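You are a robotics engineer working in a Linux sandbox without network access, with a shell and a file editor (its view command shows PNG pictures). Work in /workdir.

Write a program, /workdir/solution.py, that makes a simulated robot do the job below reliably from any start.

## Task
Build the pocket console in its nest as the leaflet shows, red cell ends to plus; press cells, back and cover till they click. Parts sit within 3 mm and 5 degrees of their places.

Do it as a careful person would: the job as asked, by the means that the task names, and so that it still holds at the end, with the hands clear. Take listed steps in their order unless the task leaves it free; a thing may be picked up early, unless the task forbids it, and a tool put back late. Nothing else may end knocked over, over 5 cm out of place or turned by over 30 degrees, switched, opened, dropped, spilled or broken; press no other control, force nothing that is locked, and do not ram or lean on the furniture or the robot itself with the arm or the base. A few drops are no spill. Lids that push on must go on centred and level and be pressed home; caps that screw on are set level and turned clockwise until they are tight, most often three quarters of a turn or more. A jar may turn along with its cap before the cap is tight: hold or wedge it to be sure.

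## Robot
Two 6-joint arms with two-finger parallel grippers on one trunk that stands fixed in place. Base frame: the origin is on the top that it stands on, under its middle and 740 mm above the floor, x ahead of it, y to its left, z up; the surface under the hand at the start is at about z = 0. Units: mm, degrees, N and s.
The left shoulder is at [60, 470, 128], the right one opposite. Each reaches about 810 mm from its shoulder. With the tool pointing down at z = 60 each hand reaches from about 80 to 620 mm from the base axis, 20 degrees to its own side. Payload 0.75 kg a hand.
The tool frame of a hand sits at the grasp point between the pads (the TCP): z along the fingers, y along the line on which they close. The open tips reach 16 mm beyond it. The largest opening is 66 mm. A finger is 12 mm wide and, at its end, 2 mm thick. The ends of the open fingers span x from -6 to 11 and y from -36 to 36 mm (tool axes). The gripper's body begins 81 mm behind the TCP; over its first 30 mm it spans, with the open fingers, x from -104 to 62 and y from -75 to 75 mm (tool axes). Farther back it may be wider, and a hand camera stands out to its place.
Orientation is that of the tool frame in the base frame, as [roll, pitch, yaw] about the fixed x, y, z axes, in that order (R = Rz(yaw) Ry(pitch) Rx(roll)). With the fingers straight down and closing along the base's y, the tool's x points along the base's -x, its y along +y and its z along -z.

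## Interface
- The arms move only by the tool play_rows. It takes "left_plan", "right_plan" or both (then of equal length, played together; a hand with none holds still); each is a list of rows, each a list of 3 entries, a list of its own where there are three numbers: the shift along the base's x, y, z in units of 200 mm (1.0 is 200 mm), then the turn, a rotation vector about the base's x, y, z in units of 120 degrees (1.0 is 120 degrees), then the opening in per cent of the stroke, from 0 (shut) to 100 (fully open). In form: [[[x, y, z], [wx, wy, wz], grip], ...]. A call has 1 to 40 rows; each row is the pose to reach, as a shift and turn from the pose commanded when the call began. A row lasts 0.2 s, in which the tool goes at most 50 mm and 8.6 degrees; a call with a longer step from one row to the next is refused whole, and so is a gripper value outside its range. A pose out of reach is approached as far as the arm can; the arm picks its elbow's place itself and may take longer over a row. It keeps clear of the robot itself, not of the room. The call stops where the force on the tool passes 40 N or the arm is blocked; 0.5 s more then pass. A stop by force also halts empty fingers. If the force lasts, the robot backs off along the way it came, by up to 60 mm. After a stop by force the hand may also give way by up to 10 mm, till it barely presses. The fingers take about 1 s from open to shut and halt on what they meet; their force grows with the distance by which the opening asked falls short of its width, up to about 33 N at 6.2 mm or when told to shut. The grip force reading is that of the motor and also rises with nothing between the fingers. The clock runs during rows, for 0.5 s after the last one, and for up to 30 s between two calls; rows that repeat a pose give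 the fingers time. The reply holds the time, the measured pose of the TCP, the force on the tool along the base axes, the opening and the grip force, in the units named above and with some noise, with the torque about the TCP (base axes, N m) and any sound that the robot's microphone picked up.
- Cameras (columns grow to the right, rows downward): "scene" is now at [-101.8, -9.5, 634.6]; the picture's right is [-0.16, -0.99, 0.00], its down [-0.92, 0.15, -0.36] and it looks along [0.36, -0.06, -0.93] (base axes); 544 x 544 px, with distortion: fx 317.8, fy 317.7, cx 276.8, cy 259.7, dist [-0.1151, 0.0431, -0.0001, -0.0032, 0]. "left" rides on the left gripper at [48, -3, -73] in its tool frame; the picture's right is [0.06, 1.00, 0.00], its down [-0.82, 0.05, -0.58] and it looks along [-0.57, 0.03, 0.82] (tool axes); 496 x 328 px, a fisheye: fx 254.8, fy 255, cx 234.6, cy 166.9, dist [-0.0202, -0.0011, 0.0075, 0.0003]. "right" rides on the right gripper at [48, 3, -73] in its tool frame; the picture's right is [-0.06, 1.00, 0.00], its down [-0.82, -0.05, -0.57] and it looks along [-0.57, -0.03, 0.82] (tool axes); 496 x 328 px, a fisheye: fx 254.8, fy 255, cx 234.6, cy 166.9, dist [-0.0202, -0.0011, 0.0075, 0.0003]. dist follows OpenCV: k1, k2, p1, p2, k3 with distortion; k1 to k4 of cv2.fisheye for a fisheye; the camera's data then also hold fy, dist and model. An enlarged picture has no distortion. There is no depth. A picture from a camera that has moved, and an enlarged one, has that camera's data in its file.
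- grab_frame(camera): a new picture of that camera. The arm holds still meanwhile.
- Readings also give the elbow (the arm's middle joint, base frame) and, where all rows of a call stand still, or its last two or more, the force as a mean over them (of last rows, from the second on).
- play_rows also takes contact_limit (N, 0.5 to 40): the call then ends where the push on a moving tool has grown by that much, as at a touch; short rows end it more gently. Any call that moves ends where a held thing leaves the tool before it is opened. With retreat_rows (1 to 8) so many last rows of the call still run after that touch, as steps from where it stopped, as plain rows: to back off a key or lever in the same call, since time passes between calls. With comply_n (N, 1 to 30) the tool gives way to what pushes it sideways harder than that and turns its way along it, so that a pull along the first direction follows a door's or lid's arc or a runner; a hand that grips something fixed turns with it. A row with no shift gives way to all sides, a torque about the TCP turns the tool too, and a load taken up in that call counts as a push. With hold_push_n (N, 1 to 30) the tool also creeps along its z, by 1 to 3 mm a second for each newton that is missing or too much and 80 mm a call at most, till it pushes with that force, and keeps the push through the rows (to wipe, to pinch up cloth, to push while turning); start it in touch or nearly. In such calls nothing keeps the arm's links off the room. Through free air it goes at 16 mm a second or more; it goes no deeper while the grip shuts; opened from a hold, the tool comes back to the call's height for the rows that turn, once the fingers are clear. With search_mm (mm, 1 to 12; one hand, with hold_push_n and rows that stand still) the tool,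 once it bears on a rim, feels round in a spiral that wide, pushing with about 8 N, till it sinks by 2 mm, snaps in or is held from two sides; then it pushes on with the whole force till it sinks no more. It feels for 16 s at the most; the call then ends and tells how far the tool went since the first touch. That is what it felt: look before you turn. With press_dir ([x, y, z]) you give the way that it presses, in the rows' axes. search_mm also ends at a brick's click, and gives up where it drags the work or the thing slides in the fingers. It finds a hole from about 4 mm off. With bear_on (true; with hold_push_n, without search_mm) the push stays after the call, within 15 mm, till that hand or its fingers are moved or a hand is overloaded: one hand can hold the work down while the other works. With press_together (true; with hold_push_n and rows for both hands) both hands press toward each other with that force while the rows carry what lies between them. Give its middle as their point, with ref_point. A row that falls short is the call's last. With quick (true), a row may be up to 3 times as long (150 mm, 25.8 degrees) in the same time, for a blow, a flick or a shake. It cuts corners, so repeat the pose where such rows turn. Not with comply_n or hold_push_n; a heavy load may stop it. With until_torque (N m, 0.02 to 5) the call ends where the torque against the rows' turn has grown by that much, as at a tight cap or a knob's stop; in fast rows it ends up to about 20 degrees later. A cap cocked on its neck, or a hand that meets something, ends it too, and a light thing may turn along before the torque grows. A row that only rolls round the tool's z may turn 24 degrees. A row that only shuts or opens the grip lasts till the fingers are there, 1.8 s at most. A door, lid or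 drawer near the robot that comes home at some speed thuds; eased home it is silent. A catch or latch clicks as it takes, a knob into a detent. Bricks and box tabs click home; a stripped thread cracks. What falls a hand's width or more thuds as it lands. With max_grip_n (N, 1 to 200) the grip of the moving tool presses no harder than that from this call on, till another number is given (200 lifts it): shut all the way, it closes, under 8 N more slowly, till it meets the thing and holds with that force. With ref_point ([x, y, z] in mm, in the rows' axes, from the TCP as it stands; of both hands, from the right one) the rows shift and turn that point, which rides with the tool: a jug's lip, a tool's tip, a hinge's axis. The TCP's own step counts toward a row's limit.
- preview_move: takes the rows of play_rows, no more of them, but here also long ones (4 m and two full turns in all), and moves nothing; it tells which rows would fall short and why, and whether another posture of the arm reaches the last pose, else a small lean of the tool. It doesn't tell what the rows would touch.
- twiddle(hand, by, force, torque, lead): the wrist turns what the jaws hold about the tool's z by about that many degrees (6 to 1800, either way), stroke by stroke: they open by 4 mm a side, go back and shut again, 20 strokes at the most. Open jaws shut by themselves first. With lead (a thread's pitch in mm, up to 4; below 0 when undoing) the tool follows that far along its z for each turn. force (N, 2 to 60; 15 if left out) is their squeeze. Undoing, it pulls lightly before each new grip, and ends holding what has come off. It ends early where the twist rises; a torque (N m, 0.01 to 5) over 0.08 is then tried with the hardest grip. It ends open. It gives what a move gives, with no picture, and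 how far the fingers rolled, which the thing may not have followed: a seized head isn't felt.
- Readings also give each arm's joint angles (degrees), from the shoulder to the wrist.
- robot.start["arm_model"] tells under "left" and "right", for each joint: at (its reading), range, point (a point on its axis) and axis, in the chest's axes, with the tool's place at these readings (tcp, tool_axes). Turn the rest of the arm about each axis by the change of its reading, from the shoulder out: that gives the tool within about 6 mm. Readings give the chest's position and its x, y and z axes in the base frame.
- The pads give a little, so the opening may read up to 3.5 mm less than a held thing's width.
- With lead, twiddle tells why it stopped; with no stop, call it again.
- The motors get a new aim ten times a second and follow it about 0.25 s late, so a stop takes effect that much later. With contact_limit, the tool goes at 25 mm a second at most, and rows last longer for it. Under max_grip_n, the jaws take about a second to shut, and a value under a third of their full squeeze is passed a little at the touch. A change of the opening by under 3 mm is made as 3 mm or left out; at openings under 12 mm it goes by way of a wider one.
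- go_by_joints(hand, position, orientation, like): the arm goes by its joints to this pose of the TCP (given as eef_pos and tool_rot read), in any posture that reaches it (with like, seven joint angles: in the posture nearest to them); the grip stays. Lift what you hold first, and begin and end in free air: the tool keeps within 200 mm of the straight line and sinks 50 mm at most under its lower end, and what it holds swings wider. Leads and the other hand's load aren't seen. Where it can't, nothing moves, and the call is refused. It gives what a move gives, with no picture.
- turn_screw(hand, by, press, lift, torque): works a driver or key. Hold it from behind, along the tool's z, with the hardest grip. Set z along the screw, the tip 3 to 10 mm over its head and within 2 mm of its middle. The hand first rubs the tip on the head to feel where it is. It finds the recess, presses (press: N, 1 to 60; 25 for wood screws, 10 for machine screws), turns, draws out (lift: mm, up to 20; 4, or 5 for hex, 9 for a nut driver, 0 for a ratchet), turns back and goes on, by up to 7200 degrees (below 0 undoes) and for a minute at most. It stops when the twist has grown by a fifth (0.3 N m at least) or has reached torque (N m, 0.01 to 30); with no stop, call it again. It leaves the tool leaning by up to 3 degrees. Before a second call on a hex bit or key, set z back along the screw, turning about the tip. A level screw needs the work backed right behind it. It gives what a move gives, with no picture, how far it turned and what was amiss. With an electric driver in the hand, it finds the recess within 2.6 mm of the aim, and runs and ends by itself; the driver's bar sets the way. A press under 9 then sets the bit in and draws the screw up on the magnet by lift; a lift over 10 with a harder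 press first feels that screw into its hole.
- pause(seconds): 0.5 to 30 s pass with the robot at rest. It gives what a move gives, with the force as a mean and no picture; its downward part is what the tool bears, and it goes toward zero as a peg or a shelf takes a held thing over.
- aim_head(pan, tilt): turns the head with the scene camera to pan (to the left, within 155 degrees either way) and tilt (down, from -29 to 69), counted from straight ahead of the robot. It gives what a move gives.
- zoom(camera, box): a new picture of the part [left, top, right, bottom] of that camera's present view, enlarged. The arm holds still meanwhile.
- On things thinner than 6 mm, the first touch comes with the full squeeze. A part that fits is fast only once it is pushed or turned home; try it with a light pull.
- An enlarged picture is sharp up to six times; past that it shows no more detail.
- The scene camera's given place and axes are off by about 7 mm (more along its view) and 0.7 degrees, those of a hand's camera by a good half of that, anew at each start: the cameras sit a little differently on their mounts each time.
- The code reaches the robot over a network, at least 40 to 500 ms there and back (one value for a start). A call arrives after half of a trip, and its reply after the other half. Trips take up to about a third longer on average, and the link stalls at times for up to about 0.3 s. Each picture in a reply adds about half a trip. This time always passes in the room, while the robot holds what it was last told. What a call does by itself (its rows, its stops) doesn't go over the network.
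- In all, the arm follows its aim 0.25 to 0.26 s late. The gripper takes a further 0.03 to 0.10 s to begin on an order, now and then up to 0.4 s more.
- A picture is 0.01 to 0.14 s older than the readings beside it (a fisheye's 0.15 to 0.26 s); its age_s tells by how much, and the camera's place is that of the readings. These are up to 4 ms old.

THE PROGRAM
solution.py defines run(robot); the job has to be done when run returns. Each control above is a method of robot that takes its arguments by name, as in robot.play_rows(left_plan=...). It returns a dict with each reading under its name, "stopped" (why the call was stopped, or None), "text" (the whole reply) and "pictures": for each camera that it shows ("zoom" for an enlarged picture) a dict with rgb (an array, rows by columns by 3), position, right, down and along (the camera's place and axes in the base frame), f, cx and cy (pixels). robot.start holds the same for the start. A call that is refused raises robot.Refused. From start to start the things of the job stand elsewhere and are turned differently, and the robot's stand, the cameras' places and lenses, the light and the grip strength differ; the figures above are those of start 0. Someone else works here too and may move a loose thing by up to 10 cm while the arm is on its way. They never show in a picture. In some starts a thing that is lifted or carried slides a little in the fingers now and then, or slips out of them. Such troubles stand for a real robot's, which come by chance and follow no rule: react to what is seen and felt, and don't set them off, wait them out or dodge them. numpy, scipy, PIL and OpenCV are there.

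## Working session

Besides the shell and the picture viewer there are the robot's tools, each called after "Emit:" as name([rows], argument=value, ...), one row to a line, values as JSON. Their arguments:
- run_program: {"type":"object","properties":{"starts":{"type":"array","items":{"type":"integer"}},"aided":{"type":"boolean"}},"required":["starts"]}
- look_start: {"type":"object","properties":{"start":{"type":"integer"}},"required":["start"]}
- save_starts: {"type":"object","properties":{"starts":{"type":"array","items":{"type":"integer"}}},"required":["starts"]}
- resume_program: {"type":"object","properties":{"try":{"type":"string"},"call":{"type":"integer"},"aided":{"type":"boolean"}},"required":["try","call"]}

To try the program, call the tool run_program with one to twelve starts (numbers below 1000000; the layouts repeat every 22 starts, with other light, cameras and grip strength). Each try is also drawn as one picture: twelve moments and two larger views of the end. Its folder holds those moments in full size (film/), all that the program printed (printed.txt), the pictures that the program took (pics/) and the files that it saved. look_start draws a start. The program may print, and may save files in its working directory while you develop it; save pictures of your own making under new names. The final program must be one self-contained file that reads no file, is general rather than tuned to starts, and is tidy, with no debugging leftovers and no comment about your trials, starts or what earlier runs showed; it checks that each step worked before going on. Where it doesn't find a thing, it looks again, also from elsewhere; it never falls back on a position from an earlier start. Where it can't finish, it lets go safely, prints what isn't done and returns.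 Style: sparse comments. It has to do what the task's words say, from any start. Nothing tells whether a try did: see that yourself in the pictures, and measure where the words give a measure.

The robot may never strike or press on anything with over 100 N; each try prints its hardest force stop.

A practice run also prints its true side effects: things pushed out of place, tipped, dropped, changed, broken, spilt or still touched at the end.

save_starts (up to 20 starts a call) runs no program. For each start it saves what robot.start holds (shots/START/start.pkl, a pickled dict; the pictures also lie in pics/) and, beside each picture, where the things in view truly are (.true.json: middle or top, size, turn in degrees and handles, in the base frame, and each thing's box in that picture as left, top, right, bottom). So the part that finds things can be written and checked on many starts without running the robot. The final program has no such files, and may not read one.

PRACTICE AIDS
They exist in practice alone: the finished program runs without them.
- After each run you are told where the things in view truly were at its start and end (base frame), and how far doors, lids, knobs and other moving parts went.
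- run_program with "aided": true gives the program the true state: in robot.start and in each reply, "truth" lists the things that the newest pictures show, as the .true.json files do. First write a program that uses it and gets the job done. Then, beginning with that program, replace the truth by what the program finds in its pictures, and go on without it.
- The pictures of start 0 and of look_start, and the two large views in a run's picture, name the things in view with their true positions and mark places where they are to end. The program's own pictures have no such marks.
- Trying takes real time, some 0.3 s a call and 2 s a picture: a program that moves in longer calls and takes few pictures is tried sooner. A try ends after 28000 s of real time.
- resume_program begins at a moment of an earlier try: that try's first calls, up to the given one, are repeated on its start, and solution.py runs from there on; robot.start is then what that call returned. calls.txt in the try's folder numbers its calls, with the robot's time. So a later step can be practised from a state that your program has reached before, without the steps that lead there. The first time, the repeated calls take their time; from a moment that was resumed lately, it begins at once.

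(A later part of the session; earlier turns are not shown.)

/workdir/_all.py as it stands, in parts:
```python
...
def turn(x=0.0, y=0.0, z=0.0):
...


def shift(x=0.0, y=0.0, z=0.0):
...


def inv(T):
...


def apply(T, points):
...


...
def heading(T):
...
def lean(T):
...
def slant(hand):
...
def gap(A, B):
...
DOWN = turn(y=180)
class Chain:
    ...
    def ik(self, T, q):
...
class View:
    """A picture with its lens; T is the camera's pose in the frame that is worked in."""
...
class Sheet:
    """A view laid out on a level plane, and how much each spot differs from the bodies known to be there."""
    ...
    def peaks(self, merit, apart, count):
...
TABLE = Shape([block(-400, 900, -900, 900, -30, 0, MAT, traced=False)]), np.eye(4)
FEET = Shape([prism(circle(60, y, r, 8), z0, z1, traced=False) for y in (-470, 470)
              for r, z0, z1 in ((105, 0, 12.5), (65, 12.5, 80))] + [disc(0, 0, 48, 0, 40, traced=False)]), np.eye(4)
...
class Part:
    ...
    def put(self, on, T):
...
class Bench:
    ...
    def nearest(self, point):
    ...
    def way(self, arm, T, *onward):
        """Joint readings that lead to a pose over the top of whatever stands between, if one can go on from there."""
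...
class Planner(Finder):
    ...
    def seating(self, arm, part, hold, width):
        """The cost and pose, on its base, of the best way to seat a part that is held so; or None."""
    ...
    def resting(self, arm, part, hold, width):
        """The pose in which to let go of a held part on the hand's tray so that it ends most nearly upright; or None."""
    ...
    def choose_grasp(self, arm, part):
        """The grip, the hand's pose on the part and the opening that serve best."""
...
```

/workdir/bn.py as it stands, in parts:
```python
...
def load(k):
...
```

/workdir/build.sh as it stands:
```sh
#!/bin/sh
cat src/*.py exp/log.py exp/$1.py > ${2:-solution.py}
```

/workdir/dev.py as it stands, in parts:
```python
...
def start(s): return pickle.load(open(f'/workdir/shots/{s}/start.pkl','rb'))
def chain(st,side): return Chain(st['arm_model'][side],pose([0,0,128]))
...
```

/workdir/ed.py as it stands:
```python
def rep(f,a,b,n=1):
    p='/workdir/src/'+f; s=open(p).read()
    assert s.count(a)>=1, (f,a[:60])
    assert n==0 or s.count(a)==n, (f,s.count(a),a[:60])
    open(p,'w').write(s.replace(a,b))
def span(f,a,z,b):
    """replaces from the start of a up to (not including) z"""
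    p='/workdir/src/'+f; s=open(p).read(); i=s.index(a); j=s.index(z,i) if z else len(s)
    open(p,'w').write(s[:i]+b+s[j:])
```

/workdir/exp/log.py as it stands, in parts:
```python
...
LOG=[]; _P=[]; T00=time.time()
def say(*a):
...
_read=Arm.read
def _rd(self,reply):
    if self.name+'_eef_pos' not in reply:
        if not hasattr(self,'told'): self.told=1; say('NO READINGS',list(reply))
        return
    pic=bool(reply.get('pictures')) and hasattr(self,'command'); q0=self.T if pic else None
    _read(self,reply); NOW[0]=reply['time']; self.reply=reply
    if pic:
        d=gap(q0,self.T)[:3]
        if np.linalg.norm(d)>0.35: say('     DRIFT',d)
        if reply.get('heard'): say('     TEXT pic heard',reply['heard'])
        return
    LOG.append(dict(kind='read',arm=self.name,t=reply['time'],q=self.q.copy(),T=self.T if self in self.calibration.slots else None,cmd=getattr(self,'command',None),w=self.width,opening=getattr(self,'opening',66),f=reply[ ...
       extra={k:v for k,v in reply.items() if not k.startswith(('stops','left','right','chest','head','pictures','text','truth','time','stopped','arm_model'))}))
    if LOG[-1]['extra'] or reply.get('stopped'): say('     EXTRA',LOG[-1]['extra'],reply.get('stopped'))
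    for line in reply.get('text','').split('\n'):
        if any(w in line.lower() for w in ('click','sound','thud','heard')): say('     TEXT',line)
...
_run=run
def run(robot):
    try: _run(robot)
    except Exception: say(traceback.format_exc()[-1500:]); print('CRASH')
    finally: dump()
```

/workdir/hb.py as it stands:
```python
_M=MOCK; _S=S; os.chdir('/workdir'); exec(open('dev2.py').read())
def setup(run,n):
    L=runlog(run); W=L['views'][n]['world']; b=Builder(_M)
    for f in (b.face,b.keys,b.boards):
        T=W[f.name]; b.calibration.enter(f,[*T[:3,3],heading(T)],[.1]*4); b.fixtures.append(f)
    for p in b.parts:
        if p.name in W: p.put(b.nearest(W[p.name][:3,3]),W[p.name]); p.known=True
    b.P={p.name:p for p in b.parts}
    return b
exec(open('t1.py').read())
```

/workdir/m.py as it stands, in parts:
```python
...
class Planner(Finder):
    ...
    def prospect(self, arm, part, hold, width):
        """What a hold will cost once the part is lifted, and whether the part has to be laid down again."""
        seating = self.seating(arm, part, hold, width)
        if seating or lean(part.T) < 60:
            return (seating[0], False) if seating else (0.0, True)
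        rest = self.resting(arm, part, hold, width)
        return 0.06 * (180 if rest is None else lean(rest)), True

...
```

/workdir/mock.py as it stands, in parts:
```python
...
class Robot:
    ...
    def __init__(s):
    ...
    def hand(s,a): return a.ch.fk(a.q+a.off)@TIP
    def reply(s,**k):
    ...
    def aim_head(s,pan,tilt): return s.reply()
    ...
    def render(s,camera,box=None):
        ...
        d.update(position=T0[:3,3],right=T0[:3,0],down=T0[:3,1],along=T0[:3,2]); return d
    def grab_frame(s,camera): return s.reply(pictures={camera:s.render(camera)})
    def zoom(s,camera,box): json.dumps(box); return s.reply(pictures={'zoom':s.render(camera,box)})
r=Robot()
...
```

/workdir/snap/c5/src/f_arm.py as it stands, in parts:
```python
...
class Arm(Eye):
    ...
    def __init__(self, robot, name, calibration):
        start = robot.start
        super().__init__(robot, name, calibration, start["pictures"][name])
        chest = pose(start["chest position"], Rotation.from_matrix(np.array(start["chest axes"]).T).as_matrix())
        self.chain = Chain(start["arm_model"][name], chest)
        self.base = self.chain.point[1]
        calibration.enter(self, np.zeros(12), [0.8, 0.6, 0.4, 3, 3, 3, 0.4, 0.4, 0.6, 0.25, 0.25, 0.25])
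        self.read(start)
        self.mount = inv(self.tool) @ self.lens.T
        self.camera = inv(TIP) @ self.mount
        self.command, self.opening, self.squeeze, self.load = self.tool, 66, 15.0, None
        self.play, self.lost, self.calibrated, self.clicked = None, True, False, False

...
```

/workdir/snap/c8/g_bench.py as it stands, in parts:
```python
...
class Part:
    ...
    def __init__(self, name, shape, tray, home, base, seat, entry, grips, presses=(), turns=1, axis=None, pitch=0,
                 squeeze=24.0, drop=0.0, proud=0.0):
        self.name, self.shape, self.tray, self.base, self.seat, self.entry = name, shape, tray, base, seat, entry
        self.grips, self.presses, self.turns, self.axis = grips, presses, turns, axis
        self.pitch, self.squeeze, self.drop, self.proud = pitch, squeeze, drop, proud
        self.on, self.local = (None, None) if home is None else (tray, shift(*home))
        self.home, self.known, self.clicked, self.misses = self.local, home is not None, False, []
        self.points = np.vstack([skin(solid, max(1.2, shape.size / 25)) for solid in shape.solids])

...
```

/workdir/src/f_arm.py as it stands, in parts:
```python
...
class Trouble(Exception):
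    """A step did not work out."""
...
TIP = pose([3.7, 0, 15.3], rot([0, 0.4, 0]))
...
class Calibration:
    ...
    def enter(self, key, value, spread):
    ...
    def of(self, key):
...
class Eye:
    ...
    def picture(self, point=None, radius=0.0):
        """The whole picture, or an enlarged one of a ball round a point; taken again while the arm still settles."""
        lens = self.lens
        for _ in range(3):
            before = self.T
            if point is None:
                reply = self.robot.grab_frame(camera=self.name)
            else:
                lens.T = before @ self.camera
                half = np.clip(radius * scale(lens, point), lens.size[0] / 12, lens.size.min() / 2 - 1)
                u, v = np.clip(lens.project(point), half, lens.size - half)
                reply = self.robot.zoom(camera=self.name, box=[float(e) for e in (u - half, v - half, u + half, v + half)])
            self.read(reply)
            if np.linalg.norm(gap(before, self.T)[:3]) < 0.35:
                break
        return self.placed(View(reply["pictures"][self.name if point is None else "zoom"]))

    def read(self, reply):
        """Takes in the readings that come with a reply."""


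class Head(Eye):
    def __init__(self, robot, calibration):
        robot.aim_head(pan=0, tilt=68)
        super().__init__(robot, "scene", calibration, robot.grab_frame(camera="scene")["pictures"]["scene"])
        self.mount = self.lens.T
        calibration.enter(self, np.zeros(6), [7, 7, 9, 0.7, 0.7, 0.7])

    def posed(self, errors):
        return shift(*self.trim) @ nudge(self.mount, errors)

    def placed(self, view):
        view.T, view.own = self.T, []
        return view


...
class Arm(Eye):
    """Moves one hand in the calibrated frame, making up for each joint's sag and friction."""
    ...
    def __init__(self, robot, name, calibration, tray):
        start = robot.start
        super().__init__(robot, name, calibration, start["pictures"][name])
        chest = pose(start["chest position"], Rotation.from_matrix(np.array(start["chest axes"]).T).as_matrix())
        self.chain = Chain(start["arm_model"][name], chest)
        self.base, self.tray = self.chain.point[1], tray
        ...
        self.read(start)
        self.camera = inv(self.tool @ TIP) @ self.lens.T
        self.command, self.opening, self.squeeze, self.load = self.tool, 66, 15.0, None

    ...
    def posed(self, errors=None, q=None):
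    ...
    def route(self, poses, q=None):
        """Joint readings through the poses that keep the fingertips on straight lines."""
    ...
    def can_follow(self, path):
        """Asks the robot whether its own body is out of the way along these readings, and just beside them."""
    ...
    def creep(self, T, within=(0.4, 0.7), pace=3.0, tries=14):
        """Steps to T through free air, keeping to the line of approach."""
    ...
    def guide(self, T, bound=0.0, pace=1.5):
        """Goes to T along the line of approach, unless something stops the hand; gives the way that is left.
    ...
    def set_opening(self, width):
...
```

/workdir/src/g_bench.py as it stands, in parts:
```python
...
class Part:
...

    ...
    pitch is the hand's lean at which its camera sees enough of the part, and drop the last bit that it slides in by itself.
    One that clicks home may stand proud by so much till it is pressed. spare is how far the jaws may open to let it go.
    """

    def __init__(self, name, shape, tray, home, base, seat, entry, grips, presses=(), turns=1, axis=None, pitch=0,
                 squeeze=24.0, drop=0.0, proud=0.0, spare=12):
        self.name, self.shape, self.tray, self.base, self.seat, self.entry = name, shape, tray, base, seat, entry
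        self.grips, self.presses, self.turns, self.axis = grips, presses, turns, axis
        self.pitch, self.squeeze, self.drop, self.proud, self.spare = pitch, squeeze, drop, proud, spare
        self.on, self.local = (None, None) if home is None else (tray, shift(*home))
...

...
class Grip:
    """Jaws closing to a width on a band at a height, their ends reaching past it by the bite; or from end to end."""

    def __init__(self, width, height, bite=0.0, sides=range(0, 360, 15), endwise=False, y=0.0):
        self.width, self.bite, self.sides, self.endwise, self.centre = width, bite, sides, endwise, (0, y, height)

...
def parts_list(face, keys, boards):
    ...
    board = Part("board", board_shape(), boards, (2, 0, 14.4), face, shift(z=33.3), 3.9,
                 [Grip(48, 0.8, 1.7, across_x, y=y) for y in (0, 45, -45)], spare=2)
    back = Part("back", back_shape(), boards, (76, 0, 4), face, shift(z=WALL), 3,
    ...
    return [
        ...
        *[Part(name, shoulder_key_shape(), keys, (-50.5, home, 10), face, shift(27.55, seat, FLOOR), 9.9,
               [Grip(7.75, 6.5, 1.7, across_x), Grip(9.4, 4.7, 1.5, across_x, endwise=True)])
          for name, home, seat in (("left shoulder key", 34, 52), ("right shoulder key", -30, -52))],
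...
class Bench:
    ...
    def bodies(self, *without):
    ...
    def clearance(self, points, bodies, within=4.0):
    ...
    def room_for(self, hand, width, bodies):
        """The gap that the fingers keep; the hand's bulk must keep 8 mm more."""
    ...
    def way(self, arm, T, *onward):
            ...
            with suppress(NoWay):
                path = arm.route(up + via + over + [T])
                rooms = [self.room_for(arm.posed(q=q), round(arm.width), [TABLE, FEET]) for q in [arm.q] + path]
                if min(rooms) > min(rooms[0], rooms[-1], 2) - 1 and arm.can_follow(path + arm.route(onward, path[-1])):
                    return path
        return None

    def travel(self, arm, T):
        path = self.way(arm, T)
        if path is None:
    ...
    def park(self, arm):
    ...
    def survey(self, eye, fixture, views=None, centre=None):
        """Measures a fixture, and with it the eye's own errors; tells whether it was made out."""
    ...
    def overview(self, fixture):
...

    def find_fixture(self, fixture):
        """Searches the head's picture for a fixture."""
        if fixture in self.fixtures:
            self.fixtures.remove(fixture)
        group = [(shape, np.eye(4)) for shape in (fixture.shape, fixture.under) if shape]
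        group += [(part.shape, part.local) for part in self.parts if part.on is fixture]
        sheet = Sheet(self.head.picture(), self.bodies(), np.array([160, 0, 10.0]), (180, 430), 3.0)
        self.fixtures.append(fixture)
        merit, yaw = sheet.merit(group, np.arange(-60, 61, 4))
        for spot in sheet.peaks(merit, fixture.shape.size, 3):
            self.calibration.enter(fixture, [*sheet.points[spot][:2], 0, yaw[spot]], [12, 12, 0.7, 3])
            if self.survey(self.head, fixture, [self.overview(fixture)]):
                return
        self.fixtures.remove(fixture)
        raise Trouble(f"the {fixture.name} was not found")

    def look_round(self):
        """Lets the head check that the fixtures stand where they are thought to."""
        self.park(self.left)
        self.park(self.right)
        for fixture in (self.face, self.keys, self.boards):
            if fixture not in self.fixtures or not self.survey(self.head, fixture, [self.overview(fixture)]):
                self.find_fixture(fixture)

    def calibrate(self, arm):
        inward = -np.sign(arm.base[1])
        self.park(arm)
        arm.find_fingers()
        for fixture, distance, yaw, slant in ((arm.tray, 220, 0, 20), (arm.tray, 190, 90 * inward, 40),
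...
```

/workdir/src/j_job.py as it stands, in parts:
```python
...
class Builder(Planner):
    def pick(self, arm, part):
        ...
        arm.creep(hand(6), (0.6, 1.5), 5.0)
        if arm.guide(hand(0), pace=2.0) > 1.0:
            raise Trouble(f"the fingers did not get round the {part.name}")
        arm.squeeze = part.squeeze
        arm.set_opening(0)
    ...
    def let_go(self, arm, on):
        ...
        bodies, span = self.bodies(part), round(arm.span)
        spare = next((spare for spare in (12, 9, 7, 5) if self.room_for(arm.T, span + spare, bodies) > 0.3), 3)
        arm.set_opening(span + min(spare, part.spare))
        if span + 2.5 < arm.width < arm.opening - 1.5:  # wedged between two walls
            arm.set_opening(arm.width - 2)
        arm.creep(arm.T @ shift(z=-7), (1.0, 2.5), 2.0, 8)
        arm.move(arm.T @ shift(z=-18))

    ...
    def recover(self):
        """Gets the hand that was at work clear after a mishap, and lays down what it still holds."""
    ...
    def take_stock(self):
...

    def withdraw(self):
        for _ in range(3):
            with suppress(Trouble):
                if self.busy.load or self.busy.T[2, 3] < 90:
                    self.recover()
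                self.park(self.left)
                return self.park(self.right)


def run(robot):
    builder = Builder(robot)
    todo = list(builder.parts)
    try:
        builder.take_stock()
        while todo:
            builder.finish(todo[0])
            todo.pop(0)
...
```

```bash
cd /workdir && cat > e.py <<'E'
from ed import *
# 1 pictures
rep('f_arm.py','''            self.read(reply)
            if np.linalg.norm(gap(before, self.T)[:3]) < 0.35:
                break
        return self.placed(View(reply["pictures"][self.name if point is None else "zoom"]))

    def read(self, reply):
        """Takes in the readings that come with a reply."""
''','''            view = View(reply["pictures"][self.name if point is None else "zoom"])
            self.track(view)
            if np.linalg.norm(gap(before, self.T)[:3]) < 0.35:
                break
        return self.placed(view)

    def track(self, view):
        """Takes in the camera's place that comes with a picture."""
''')
rep('f_arm.py','''        self.camera = inv(self.tool @ TIP) @ self.lens.T
''','''        self.mount = inv(self.tool) @ self.lens.T
        self.camera = inv(TIP) @ self.mount
''')
rep('f_arm.py','''    def placed(self, view):
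        view.T, view.own = self.T @ self.camera,''','''    def track(self, view):
        self.tool = view.T @ inv(self.mount)
        self.q = self.chain.ik(self.tool, self.q)

    def placed(self, view):
        view.T, view.own = self.T @ self.camera,''')
# 2 grips
rep('g_bench.py','''    One that clicks home may stand proud by so much till it is pressed. spare is how far the jaws may open to let it go.
''','''    One that clicks home may stand proud by so much till it is pressed.
''')
rep('g_bench.py','proud=0.0, spare=12):','proud=0.0):')
rep('g_bench.py','self.drop, self.proud, self.spare = pitch, squeeze, drop, proud, spare','self.drop, self.proud = pitch, squeeze, drop, proud')
rep('g_bench.py','endwise=False, y=0.0):','endwise=False, x=0.0, y=0.0):')
rep('g_bench.py','endwise, (0, y, height)','endwise, (x, y, height)')
rep('g_bench.py','''[Grip(48, 0.8, 1.7, across_x, y=y) for y in (0, 45, -45)], spare=2)''','''[Grip(49.4, 7, 1.5, across_y, x=x) for x in (13, -13)])''')
rep('g_bench.py','''[Grip(7.75, 6.5, 1.7, across_x), Grip(9.4, 4.7, 1.5, across_x, endwise=True)])''',
'''[Grip(7.75, 6.5, 1.7, across_x), Grip(21.2, 4.7, 0.5, across_y, x=2.5), Grip(25.8, 4.7, 1.2, across_y, x=-2.5)])''')
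rep('j_job.py','''        spare = next((spare for spare in (12, 9, 7, 5) if self.room_for(arm.T, span + spare, bodies) > 0.3), 3)
        arm.set_opening(span + min(spare, part.spare))
        if span + 2.5 < arm.width < arm.opening - 1.5:  # wedged between two walls
            arm.set_opening(arm.width - 2)
''','''        arm.set_opening(span + next((spare for spare in (12, 9, 7, 5) if self.room_for(arm.T, span + spare, bodies) > 0.3), 3))
''')
rep('j_job.py','''        if arm.guide(hand(0), pace=2.0) > 1.0:
            raise Trouble(f"the fingers did not get round the {part.name}")
''','''        left = arm.guide(hand(0), pace=2.0)
        if left > 1.0:
            raise Trouble(f"the fingers did not get round the {part.name}")
        if left < -0.9:
            arm.creep(hand(0), (0.8, 0.7), tries=4)
''')
# 3 covered fixtures
span('g_bench.py','    def find_fixture(','    def calibrate(','''    def find_fixture(self, fixture):
        """Searches the head's picture for a fixture; tells whether it was found."""
        if fixture in self.fixtures:
            self.fixtures.remove(fixture)
        group = [(shape, np.eye(4)) for shape in (fixture.shape, fixture.under) if shape]
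        group += [(part.shape, part.local) for part in self.parts if part.on is fixture]
        sheet = Sheet(self.head.picture(), self.bodies(), np.array([160, 0, 10.0]), (180, 430), 3.0)
        self.fixtures.append(fixture)
        merit, yaw = sheet.merit(group, np.arange(-60, 61, 4))
        for spot in sheet.peaks(merit, fixture.shape.size, 3):
            self.calibration.enter(fixture, [*sheet.points[spot][:2], 0, yaw[spot]], [12, 12, 0.7, 3])
            if self.survey(self.head, fixture, [self.overview(fixture)]):
                return True
        return False

    def look_round(self):
        """Lets the head check that the fixtures stand where they are thought to."""
        self.park(self.left)
        self.park(self.right)
        for fixture in list(self.fixtures):
            place = self.calibration.of(fixture).copy()
            if not (self.survey(self.head, fixture, [self.overview(fixture)]) or self.find_fixture(fixture)):
                self.calibration.enter(fixture, place, [1.5, 1.5, 0.3, 1])  # something lies on it

''')
rep('j_job.py','''        for fixture in (self.face, self.keys, self.boards):
            self.find_fixture(fixture)
        for part''','''        for fixture in (self.face, self.keys, self.boards):
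            if not self.find_fixture(fixture):
                self.fixtures.remove(fixture)
                self.park(self.left)
                self.park(self.right)
                if not any(self.find_fixture(fixture) for _ in range(3)):
                    raise Trouble(f"the {fixture.name} was not found")
        for part''')
# 4 dips
rep('g_bench.py','''                path = arm.route(up + via + over + [T])
                rooms = [self.room_for(arm.posed(q=q), round(arm.width), [TABLE, FEET]) for q in [arm.q] + path]
                if min(rooms) > min(rooms[0], rooms[-1], 2) - 1 and arm.can_follow(path + arm.route(onward, path[-1])):
                    return path
''','''                path = arm.route(up + via + over + [T])
                hands = [arm.posed(q=q) for q in [arm.q] + path]
                aloft = [P for P in hands if min(np.linalg.norm(np.delete(gap(P, end), 2)) for end in (arm.T, T)) > 12]
                rooms = [self.room_for(P, round(arm.width), [TABLE, FEET]) for P in hands]
                if (all(apply(P, points)[:, 2].min() > top + 4 for P in aloft) and min(rooms) > min(rooms[0], rooms[-1], 2) - 1
                        and arm.can_follow(path + arm.route(onward, path[-1]))):
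                    return path
''')
E
python e.py; grep -n "take_stock" -A16 src/j_job.py | head -24; sed -n 40,70p mock.py
```

```text
220:    def take_stock(self):
221-        for fixture in (self.face, self.keys, self.boards):
222-            if not self.find_fixture(fixture):
223-                self.fixtures.remove(fixture)
224-                self.park(self.left)
225-                self.park(self.right)
226-                if not any(self.find_fixture(fixture) for _ in range(3)):
227-                    raise Trouble(f"the {fixture.name} was not found")
228-        for part in reversed(self.parts):
229-            if not part.known:
230-                with suppress(Trouble):
231-                    self.locate(part)
232-
233-    def absorb(self, *parts):
234-        """From now on these parts count as one piece with the face."""
235-        poses = {part: inv(self.face.T) @ part.T for part in parts}
236-        self.face.shape = Shape(self.face.shape.solids
--
266:        builder.take_stock()
267-        while todo:
268-            builder.finish(todo[0])
269-            todo.pop(0)
270-    except Trouble as trouble:
271-        print(f"Stopped because {trouble}. Not fitted: {', '.join(part.name for part in todo)}.")
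    def fall(s,p,right=True):
        T=s.pose[p]
        if right:
            goal=(s.pose[p.base] if p.base in s.pose else p.base.T)@p.seat; d=gap(goal,p.like(T,goal))
            if np.linalg.norm(d[:2])<1.3 and abs(d[2])<3 and np.linalg.norm(d[3:])<25: s.pose[p]=p.like(goal,T); return
        if right and lean(T)<32: m=apply(T,p.shape.middle); T=shift(*m)@pose(R=between(T[:3,2],[0,0,1]))@shift(*-m)@T
        c=lambda T:min(sh.clearance(apply(inv(B)@T,p.points),3) for sh,B in s.others(p)); k=0
        while c(T)<-.3 and k<8: T=shift(z=.2)@T; k+=1
        for _ in range(60):
            if c(shift(z=-.15)@T)<-.1: break
            T=shift(z=-max(.15,c(T)))@T
        s.pose[p]=T
    def hand(s,a): return a.ch.fk(a.q+a.off)@TIP
    def reply(s,**k):
        r=dict(time=s.t,stopped=None,text='',**k)
        for n,a in s.A.items():
            T=a.ch.fk(a.q); r.update({n+'_eef_pos':list(T[:3,3].round(1)),n+'_tool_rot':list(Rotation.from_matrix(T[:3,:3]).as_euler('xyz',degrees=True).round(1)),n+'_joint angles':list(np.insert(a.q,2,0).round(1)),n+'_grip_width':a.w,n+'_ft_force':[0,0,0],n+'_finger_force':0})
        return r
    def preview_move(s,**k):
        n=[x for x in k if x.endswith('_plan')][0]; a=s.A[n[:-5]]; assert len(k[n])<=40; json.dumps(k)
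        for d,w,_ in k[n]:
            H=nudge(a.cmd,np.r_[np.array(d)*200,np.array(w)*120])@TIP
            c=apply(H,Arm.HULL[:,:3])-[*a.ch.point[1][:2],30]; c[:,2]=np.maximum(c[:,2],0)
            if np.min(np.linalg.norm(c,axis=1)-Arm.HULL[:,3])<0: return {'text':'would fall short: no clear posture'}
        return {'text':'every row is in reach'}
    def pause(s,seconds): s.t+=seconds; return s.reply()
    def go_by_joints(s,hand,position,orientation,like):
        a=s.A[hand]; a.cmd=pose(position,Rotation.from_euler('xyz',orientation,degrees=True).as_matrix()); s.t+=1; return s.reply()
    def aim_head(s,pan,tilt): return s.reply()
    def play_rows(s,**k):
        n=[x for x in k if x.endswith('_plan')][0]; rows=k[n]; a=s.A[n[:-5]]; C=last=a.cmd; assert 1<=len(rows)<=40; json.dumps(k)
```

```bash
cd /workdir && cat > e.py <<'E'
from ed import *
span('f_arm.py','''        robot.aim_head(pan=0, tilt=68)''','''    def posed(self, errors):
        return shift(*self.trim) @ nudge''','''        super().__init__(robot, "scene", calibration, robot.start["pictures"]["scene"])
        self.pan = None
        self.aim(0)

    def aim(self, pan):
        if pan != self.pan:
            self.robot.aim_head(pan=pan, tilt=68)
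            self.pan, self.mount = pan, View(self.robot.grab_frame(camera="scene")["pictures"]["scene"]).T
            self.calibration.enter(self, np.zeros(6), [7, 7, 9, 0.7, 0.7, 0.7])

''')
span('j_job.py','    def take_stock(','        for part in reversed(','''    def take_stock(self):
        self.park(self.left)
        self.park(self.right)
        for fixture in (self.face, self.keys, self.boards):
            for pan in (self.head.pan, 20, -20, 0):
                self.head.aim(pan)
                if self.find_fixture(fixture):
                    break
            else:
                raise Trouble(f"the {fixture.name} was not found")
''')
span('j_job.py','    def withdraw(','def run(','''    def withdraw(self):
        """Frees the hands and takes them out of the way."""
        arm = self.busy
        for _ in range(3):
            with suppress(Trouble):
                if arm.load or arm.T[2, 3] < 90:
                    self.recover()
                self.park(self.left)
                return self.park(self.right)
        with suppress(Trouble):
            if arm.load:
                arm.guide(shift(z=-arm.T[2, 3]) @ arm.T, pace=3.0)
                self.let_go(arm, self.nearest(arm.load.middle))


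''')
s=open('exp/log.py').read()
a=s.index("def _rd("); z=s.index("    LOG.append(dict(kind='read'")
s=s[:a]+'''_tr=Arm.track
def _track(self,view):
    T0=self.T; _tr(self,view); d=gap(T0,self.T)
    if np.linalg.norm(d[:3])>0.35: say('     DRIFT',d)
Arm.track=_track
def _rd(self,reply):
    _read(self,reply); NOW[0]=reply['time']; self.reply=reply
'''+s[z:]
open('exp/log.py','w').write(s)
s=open('mock.py').read()
s=s.replace("return s.reply(pictures={camera:s.render(camera)})","return dict(pictures={camera:s.render(camera)},text='',stopped=None)").replace("return s.reply(pictures={'zoom':s.render(camera,box)})","return dict(pictures={'zoom':s.render(camera,box)},text='',stopped=None)")
open('mock.py','w').write(s)
E
python e.py
cat > t1.py <<'E'
b=setup('022_start5',181); p=b.P['right shoulder key']; arm=b.right
for f in (b.face,): pass
print(p.T[:3,3],lean(p.T))
t=time.time(); g,local,op=b.choose_grasp(arm,p); h=p.T@local; print(g.width,g.centre,op,'slant',slant(h),h[:3,3],time.time()-t)
r=b.resting(arm,p,inv(local),g.width); print('rest',r[:3,3],lean(r),slant(r@local))
for name,R in (('cap down',turn(y=90)),('flange down',turn(y=-90)),('upright',np.eye(4))):
  for yaw in (0,50,90):
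    T=shift(150,-330,0)@turn(z=yaw)@R; T=shift(z=4.3-apply(T,p.points)[:,2].min())@T; p.put(b.keys,shift(-35,-10,0)@T)
    try:
        g,local,op=b.choose_grasp(arm,p); h=p.T@local; s=b.seating(arm,p,inv(local),g.width); r=None if s else b.resting(arm,p,inv(local),g.width)
        print(name,yaw,g.width,op,'slant',round(slant(h)),'seat' if s else ('rest',r[:3,3].round(),round(lean(r)),round(slant(r@local))))
    except Trouble as e: print(name,yaw,e)
b=setup('022_start3',150); p=b.P['board']; arm=b.left
g,local,op=b.choose_grasp(arm,p); h=p.T@local; print(g.width,g.centre,op,'slant',slant(h),h[:3,3],heading(h@DOWN),b.seating(arm,p,inv(local),g.width)[0])
E
OMP_NUM_THREADS=1 python mock.py 5 x hb.py 2>&1 | tail -20
```

```text
[  73.79 -301.22    8.24] 89.89273387210716
21.2 (2.5, 0.0, 4.7) 29 slant 29.895104393311897 [  78.23 -300.98   10.31] 1.1979472637176514
rest [ 111.46 -268.4     5.5 ] 21.999999999999996 37.99999999999997
cap down 0 there is no way to take hold of the right shoulder key
cap down 50 25.8 30 slant 0 ('rest', array([ 110., -268.,    7.]), 40, 50)
cap down 90 25.8 30 slant 30 ('rest', array([ 112., -269.,    5.]), 10, 50)
flange down 0 there is no way to take hold of the right shoulder key
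flange down 50 21.2 29 slant 15 ('rest', array([ 110., -266.,    8.]), 67, 38)
flange down 90 21.2 25 slant 15 ('rest', array([ 110., -266.,    8.]), 67, 38)
upright 0 7.75 16 slant 10 seat
upright 50 25.8 34 slant 10 ('rest', array([ 112., -270.,    4.]), 0, 10)
upright 90 25.8 30 slant 38 ('rest', array([ 112., -270.,    4.]), 0, 38)
49.4 (13, 0.0, 7) 57 slant 0.0 [167.58 199.25  20.09] 7.005177670961191 0.20279133446173053
```

```bash
cd /workdir && sed -i 's/Grip(21.2, 4.7, 0.5, across_y, x=2.5)/Grip(21.2, 4.7, 0.5, across_y, x=3)/' src/g_bench.py && cat > t1.py <<'E'
b=setup('022_start5',181); p=b.P['right shoulder key']; arm=b.right
for spot,z in (((170,-185),4.3),((200,-140),0),((150,-350),4.3)):
 for name,R in (('cap down',turn(y=90)),('flange down',turn(y=-90)),('upright',np.eye(4))):
  for yaw in (0,50,90):
    T=shift(*spot,0)@turn(z=yaw)@R; T=shift(z=z-apply(T,p.points)[:,2].min())@T; p.put(b.keys,T)
    c=b.clearance(apply(T,p.points[p.points[:,0]*0==0])+[0,0,.6],b.bodies(p))
    try:
        g,local,op=b.choose_grasp(arm,p); h=p.T@local; s=b.seating(arm,p,inv(local),g.width); r=None if s else b.resting(arm,p,inv(local),g.width)
        print(spot,round(c,1),name,yaw,g.width,op,'slant',round(slant(h)),'seat' if s else ('rest',round(lean(r)),round(slant(r@local))))
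    except Trouble as e: print(spot,round(c,1),name,yaw,e)
E
OMP_NUM_THREADS=1 python mock.py 5 x hb.py 2>&1 | tail -30
```

```text
(170, -185) -0.8 cap down 0 25.8 30 slant 30 ('rest', 22, 38)
(170, -185) -1.0 cap down 50 25.8 34 slant 15 ('rest', 25, 50)
(170, -185) -1.2 cap down 90 25.8 30 slant 0 ('rest', 40, 50)
(170, -185) -1.2 flange down 0 21.2 29 slant 45 ('rest', 0, 45)
(170, -185) -1.1 flange down 50 21.2 29 slant 15 ('rest', 37, 38)
(170, -185) 0.8 flange down 90 21.2 29 slant 15 ('rest', 37, 38)
(170, -185) -1.2 upright 0 7.75 16 slant 0 seat
(170, -185) -1.2 upright 50 7.75 12 slant 10 seat
(170, -185) 0.8 upright 90 25.8 34 slant 0 ('rest', 0, 0)
(200, -140) 0.6 cap down 0 there is no way to take hold of the right shoulder key
(200, -140) 0.6 cap down 50 there is no way to take hold of the right shoulder key
(200, -140) 0.6 cap down 90 25.8 30 slant 30 ('rest', 22, 38)
(200, -140) 0.6 flange down 0 21.2 25 slant 0 ('rest', 52, 38)
(200, -140) 0.6 flange down 50 21.2 29 slant 15 ('rest', 37, 38)
(200, -140) 0.6 flange down 90 21.2 29 slant 15 ('rest', 37, 38)
(200, -140) 0.6 upright 0 7.75 16 slant 0 seat
(200, -140) 0.6 upright 50 7.75 12 slant 0 seat
(200, -140) 0.6 upright 90 7.75 16 slant 0 seat
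(150, -350) 0.0 cap down 0 25.8 34 slant 30 ('rest', 10, 50)
(150, -350) -0.5 cap down 50 25.8 30 slant 15 ('rest', 25, 50)
(150, -350) -0.5 cap down 90 25.8 34 slant 15 ('rest', 25, 50)
(150, -350) -2.6 flange down 0 21.2 25 slant 30 ('rest', 82, 38)
(150, -350) -1.3 flange down 50 21.2 25 slant 0 ('rest', 52, 38)
(150, -350) 0.8 flange down 90 21.2 29 slant 15 ('rest', 67, 38)
(150, -350) -0.8 upright 0 7.75 12 slant 10 seat
(150, -350) -1.0 upright 50 there is no way to take hold of the right shoulder key
(150, -350) 0.8 upright 90 25.8 34 slant 10 ('rest', 0, 10)
```

```bash
cd /workdir && cat > e.py <<'E'
from ed import *
rep('i_plan.py','''        return 0.06 * (180 if rest is None else lean(rest)), True''','''        tilt = 180 if rest is None else lean(rest)
        return 0.06 * tilt + 2 * (tilt > 33), True''')
E
python e.py; cat exp/e0.py; ./build.sh e1 m.py && (time OMP_NUM_THREADS=1 timeout 560 python mock.py 3 m.py 2>&1 | tail -5); tail -30 mockrun/3/say.txt | cut -c1-150
```

```text
gave up near cell the near cell does not stay in its seat
sim 797 real 157
board [0. 0. 0. 0. 0. 0.]; far cell [0. 0. 0. 0. 0. 0.]; near cell [ 3.7 -0.7  5.2 -0.   0.  -0. ]; back [0. 0. 0. 0. 0. 0.]; cover [0. 0. 0. 0. 0. 0.];      in hand #173 True [0.97, 0.96] [-0.03  0.03 -0.02  0.27  0.28 -0.09] at [0.76 0.03 0.86] hold z 0.87 w 46.11
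 732+3  #173   guide <78.8 231.9 21.1 l180> [3] -> -0.67 [-0.22  1.14 -0.67] [-0.9 -0.  -0.1]
 718+19 #173  pick left cover [14] -> None
     in hand #174 True [0.95, 0.95] [ 0.01 -0.04  0.01 -0.25  0.1   0.03] at [ 0.77 -0.    0.86] hold z 0.87 w 46.11
 743    #175   obs left face 1.0 202 [ 0.09 -0.02 -0.1   0.15  0.14  0.04] [-0.11  0.03  0.17]
     in hand #176 True [0.9, 0.92] [-0.05  0.04  0.03  0.25 -0.06 -0.  ] at [0.73 0.03 0.9 ] hold z 0.87 w 46.11
 744+0  #176   align <170.0 -30.7 49.9 l179> [0] -> None [ -0.12   0.02 -11.49] [-0.3 -0.2  0. ]
 744+3  #176   creep <170.0 -30.7 56.0 l179> [3] -> None [ 0.41  0.2  -0.32] [ 0.  -0.3  0. ]
 748    #177   obs left face 1.0 206 [-0.02 -0.03 -0.06  0.17  0.03  0.03] [-0.06  0.08  0.2 ]
     in hand #178 True [0.98, 0.98] [ 0.03  0.01 -0.04 -0.19  0.07  0.  ] at [0.76 0.04 0.86] hold z 0.87 w 46.11
 748+0  #178   align <170.0 -30.7 49.8 l179> [0] -> None [ 0.4   0.19 -6.53] [-0.1 -0.1 -0. ]
 748+6  #178   creep <170.0 -30.7 54.9 l179> [5] -> None [ 0.04 -0.12 -0.4 ] [-0.  -0.2 -0.3]
 753+6  #178   guide <170.0 -30.7 49.8 l179> [5] -> -0.36 [-0.26 -0.25  0.36] [ 0.2  0.  -0.4]
 760+3  #178    creep <170.4 -30.1 56.5 l179> [3] -> None [0.13 0.18 1.1 ] [-0.4 -0.1  0. ]
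 759+6  #178   let_go left face [5] -> None
 737+28 #178  seat left <-0.0 -0.1 45.5 l0> [20] -> None
 767    #179   obs left face 1.0 201 [-0.04  0.05  0.03  0.1  -0.01  0.03] [-0.01  0.04  0.13]
 770    #181   obs left face 1.0 161 [-0.01  0.08 -0.16  0.04 -0.05 -0.01] [-0.   -0.02  0.24]
 770    #182   SITS cover [0.  0.1] [ 0.  -0.   0.1  0.1 -0.   0. ] 1.0 
 772+4  #182   creep <170.1 -29.9 55.0 l180> [4] -> None [-0.05  0.29 -0.85] [ 0.5  0.6 -0. ]
 776+8  #182   guide <170.1 -29.9 49.5 l180> [7] -> 3.51 [ 0.12 -2.74 -3.51] [ 0.5  0.6 -0. ]
     push [-1.44  2.01  0.04  1.12  0.58 -0.43] z 53.09 f [0 0 0] False
     push [-0.42  1.6  -0.02  0.4   0.08  0.1 ] z 53.07 f [0 0 0] True
 770+19 #182  press left cover [15] -> None
 790    #183   obs left face 1.0 203 [ 0.04 -0.34 -0.02  0.23  0.04  0.04] [-0.03  0.22  0.2 ]
 793    #185   obs left face 1.0 162 [-0.08  0.2  -0.05  0.08 -0.23 -0.01] [0.03 0.02 0.2 ]
 793    #186   SITS cover [0.1 0.2] [0.  0.1 0.2 0.2 0.1 0. ] 1.0 C
 718+75 #186 attempt cover [53] -> True
     WALL 157 cpu 155
 718+75 #186fit_in cover [53] -> None
real	2m37.977s
user	2m29.392s
sys	0m6.037s
```

```bash
cd /workdir && ./build.sh e0
```

```text
(no output)
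```

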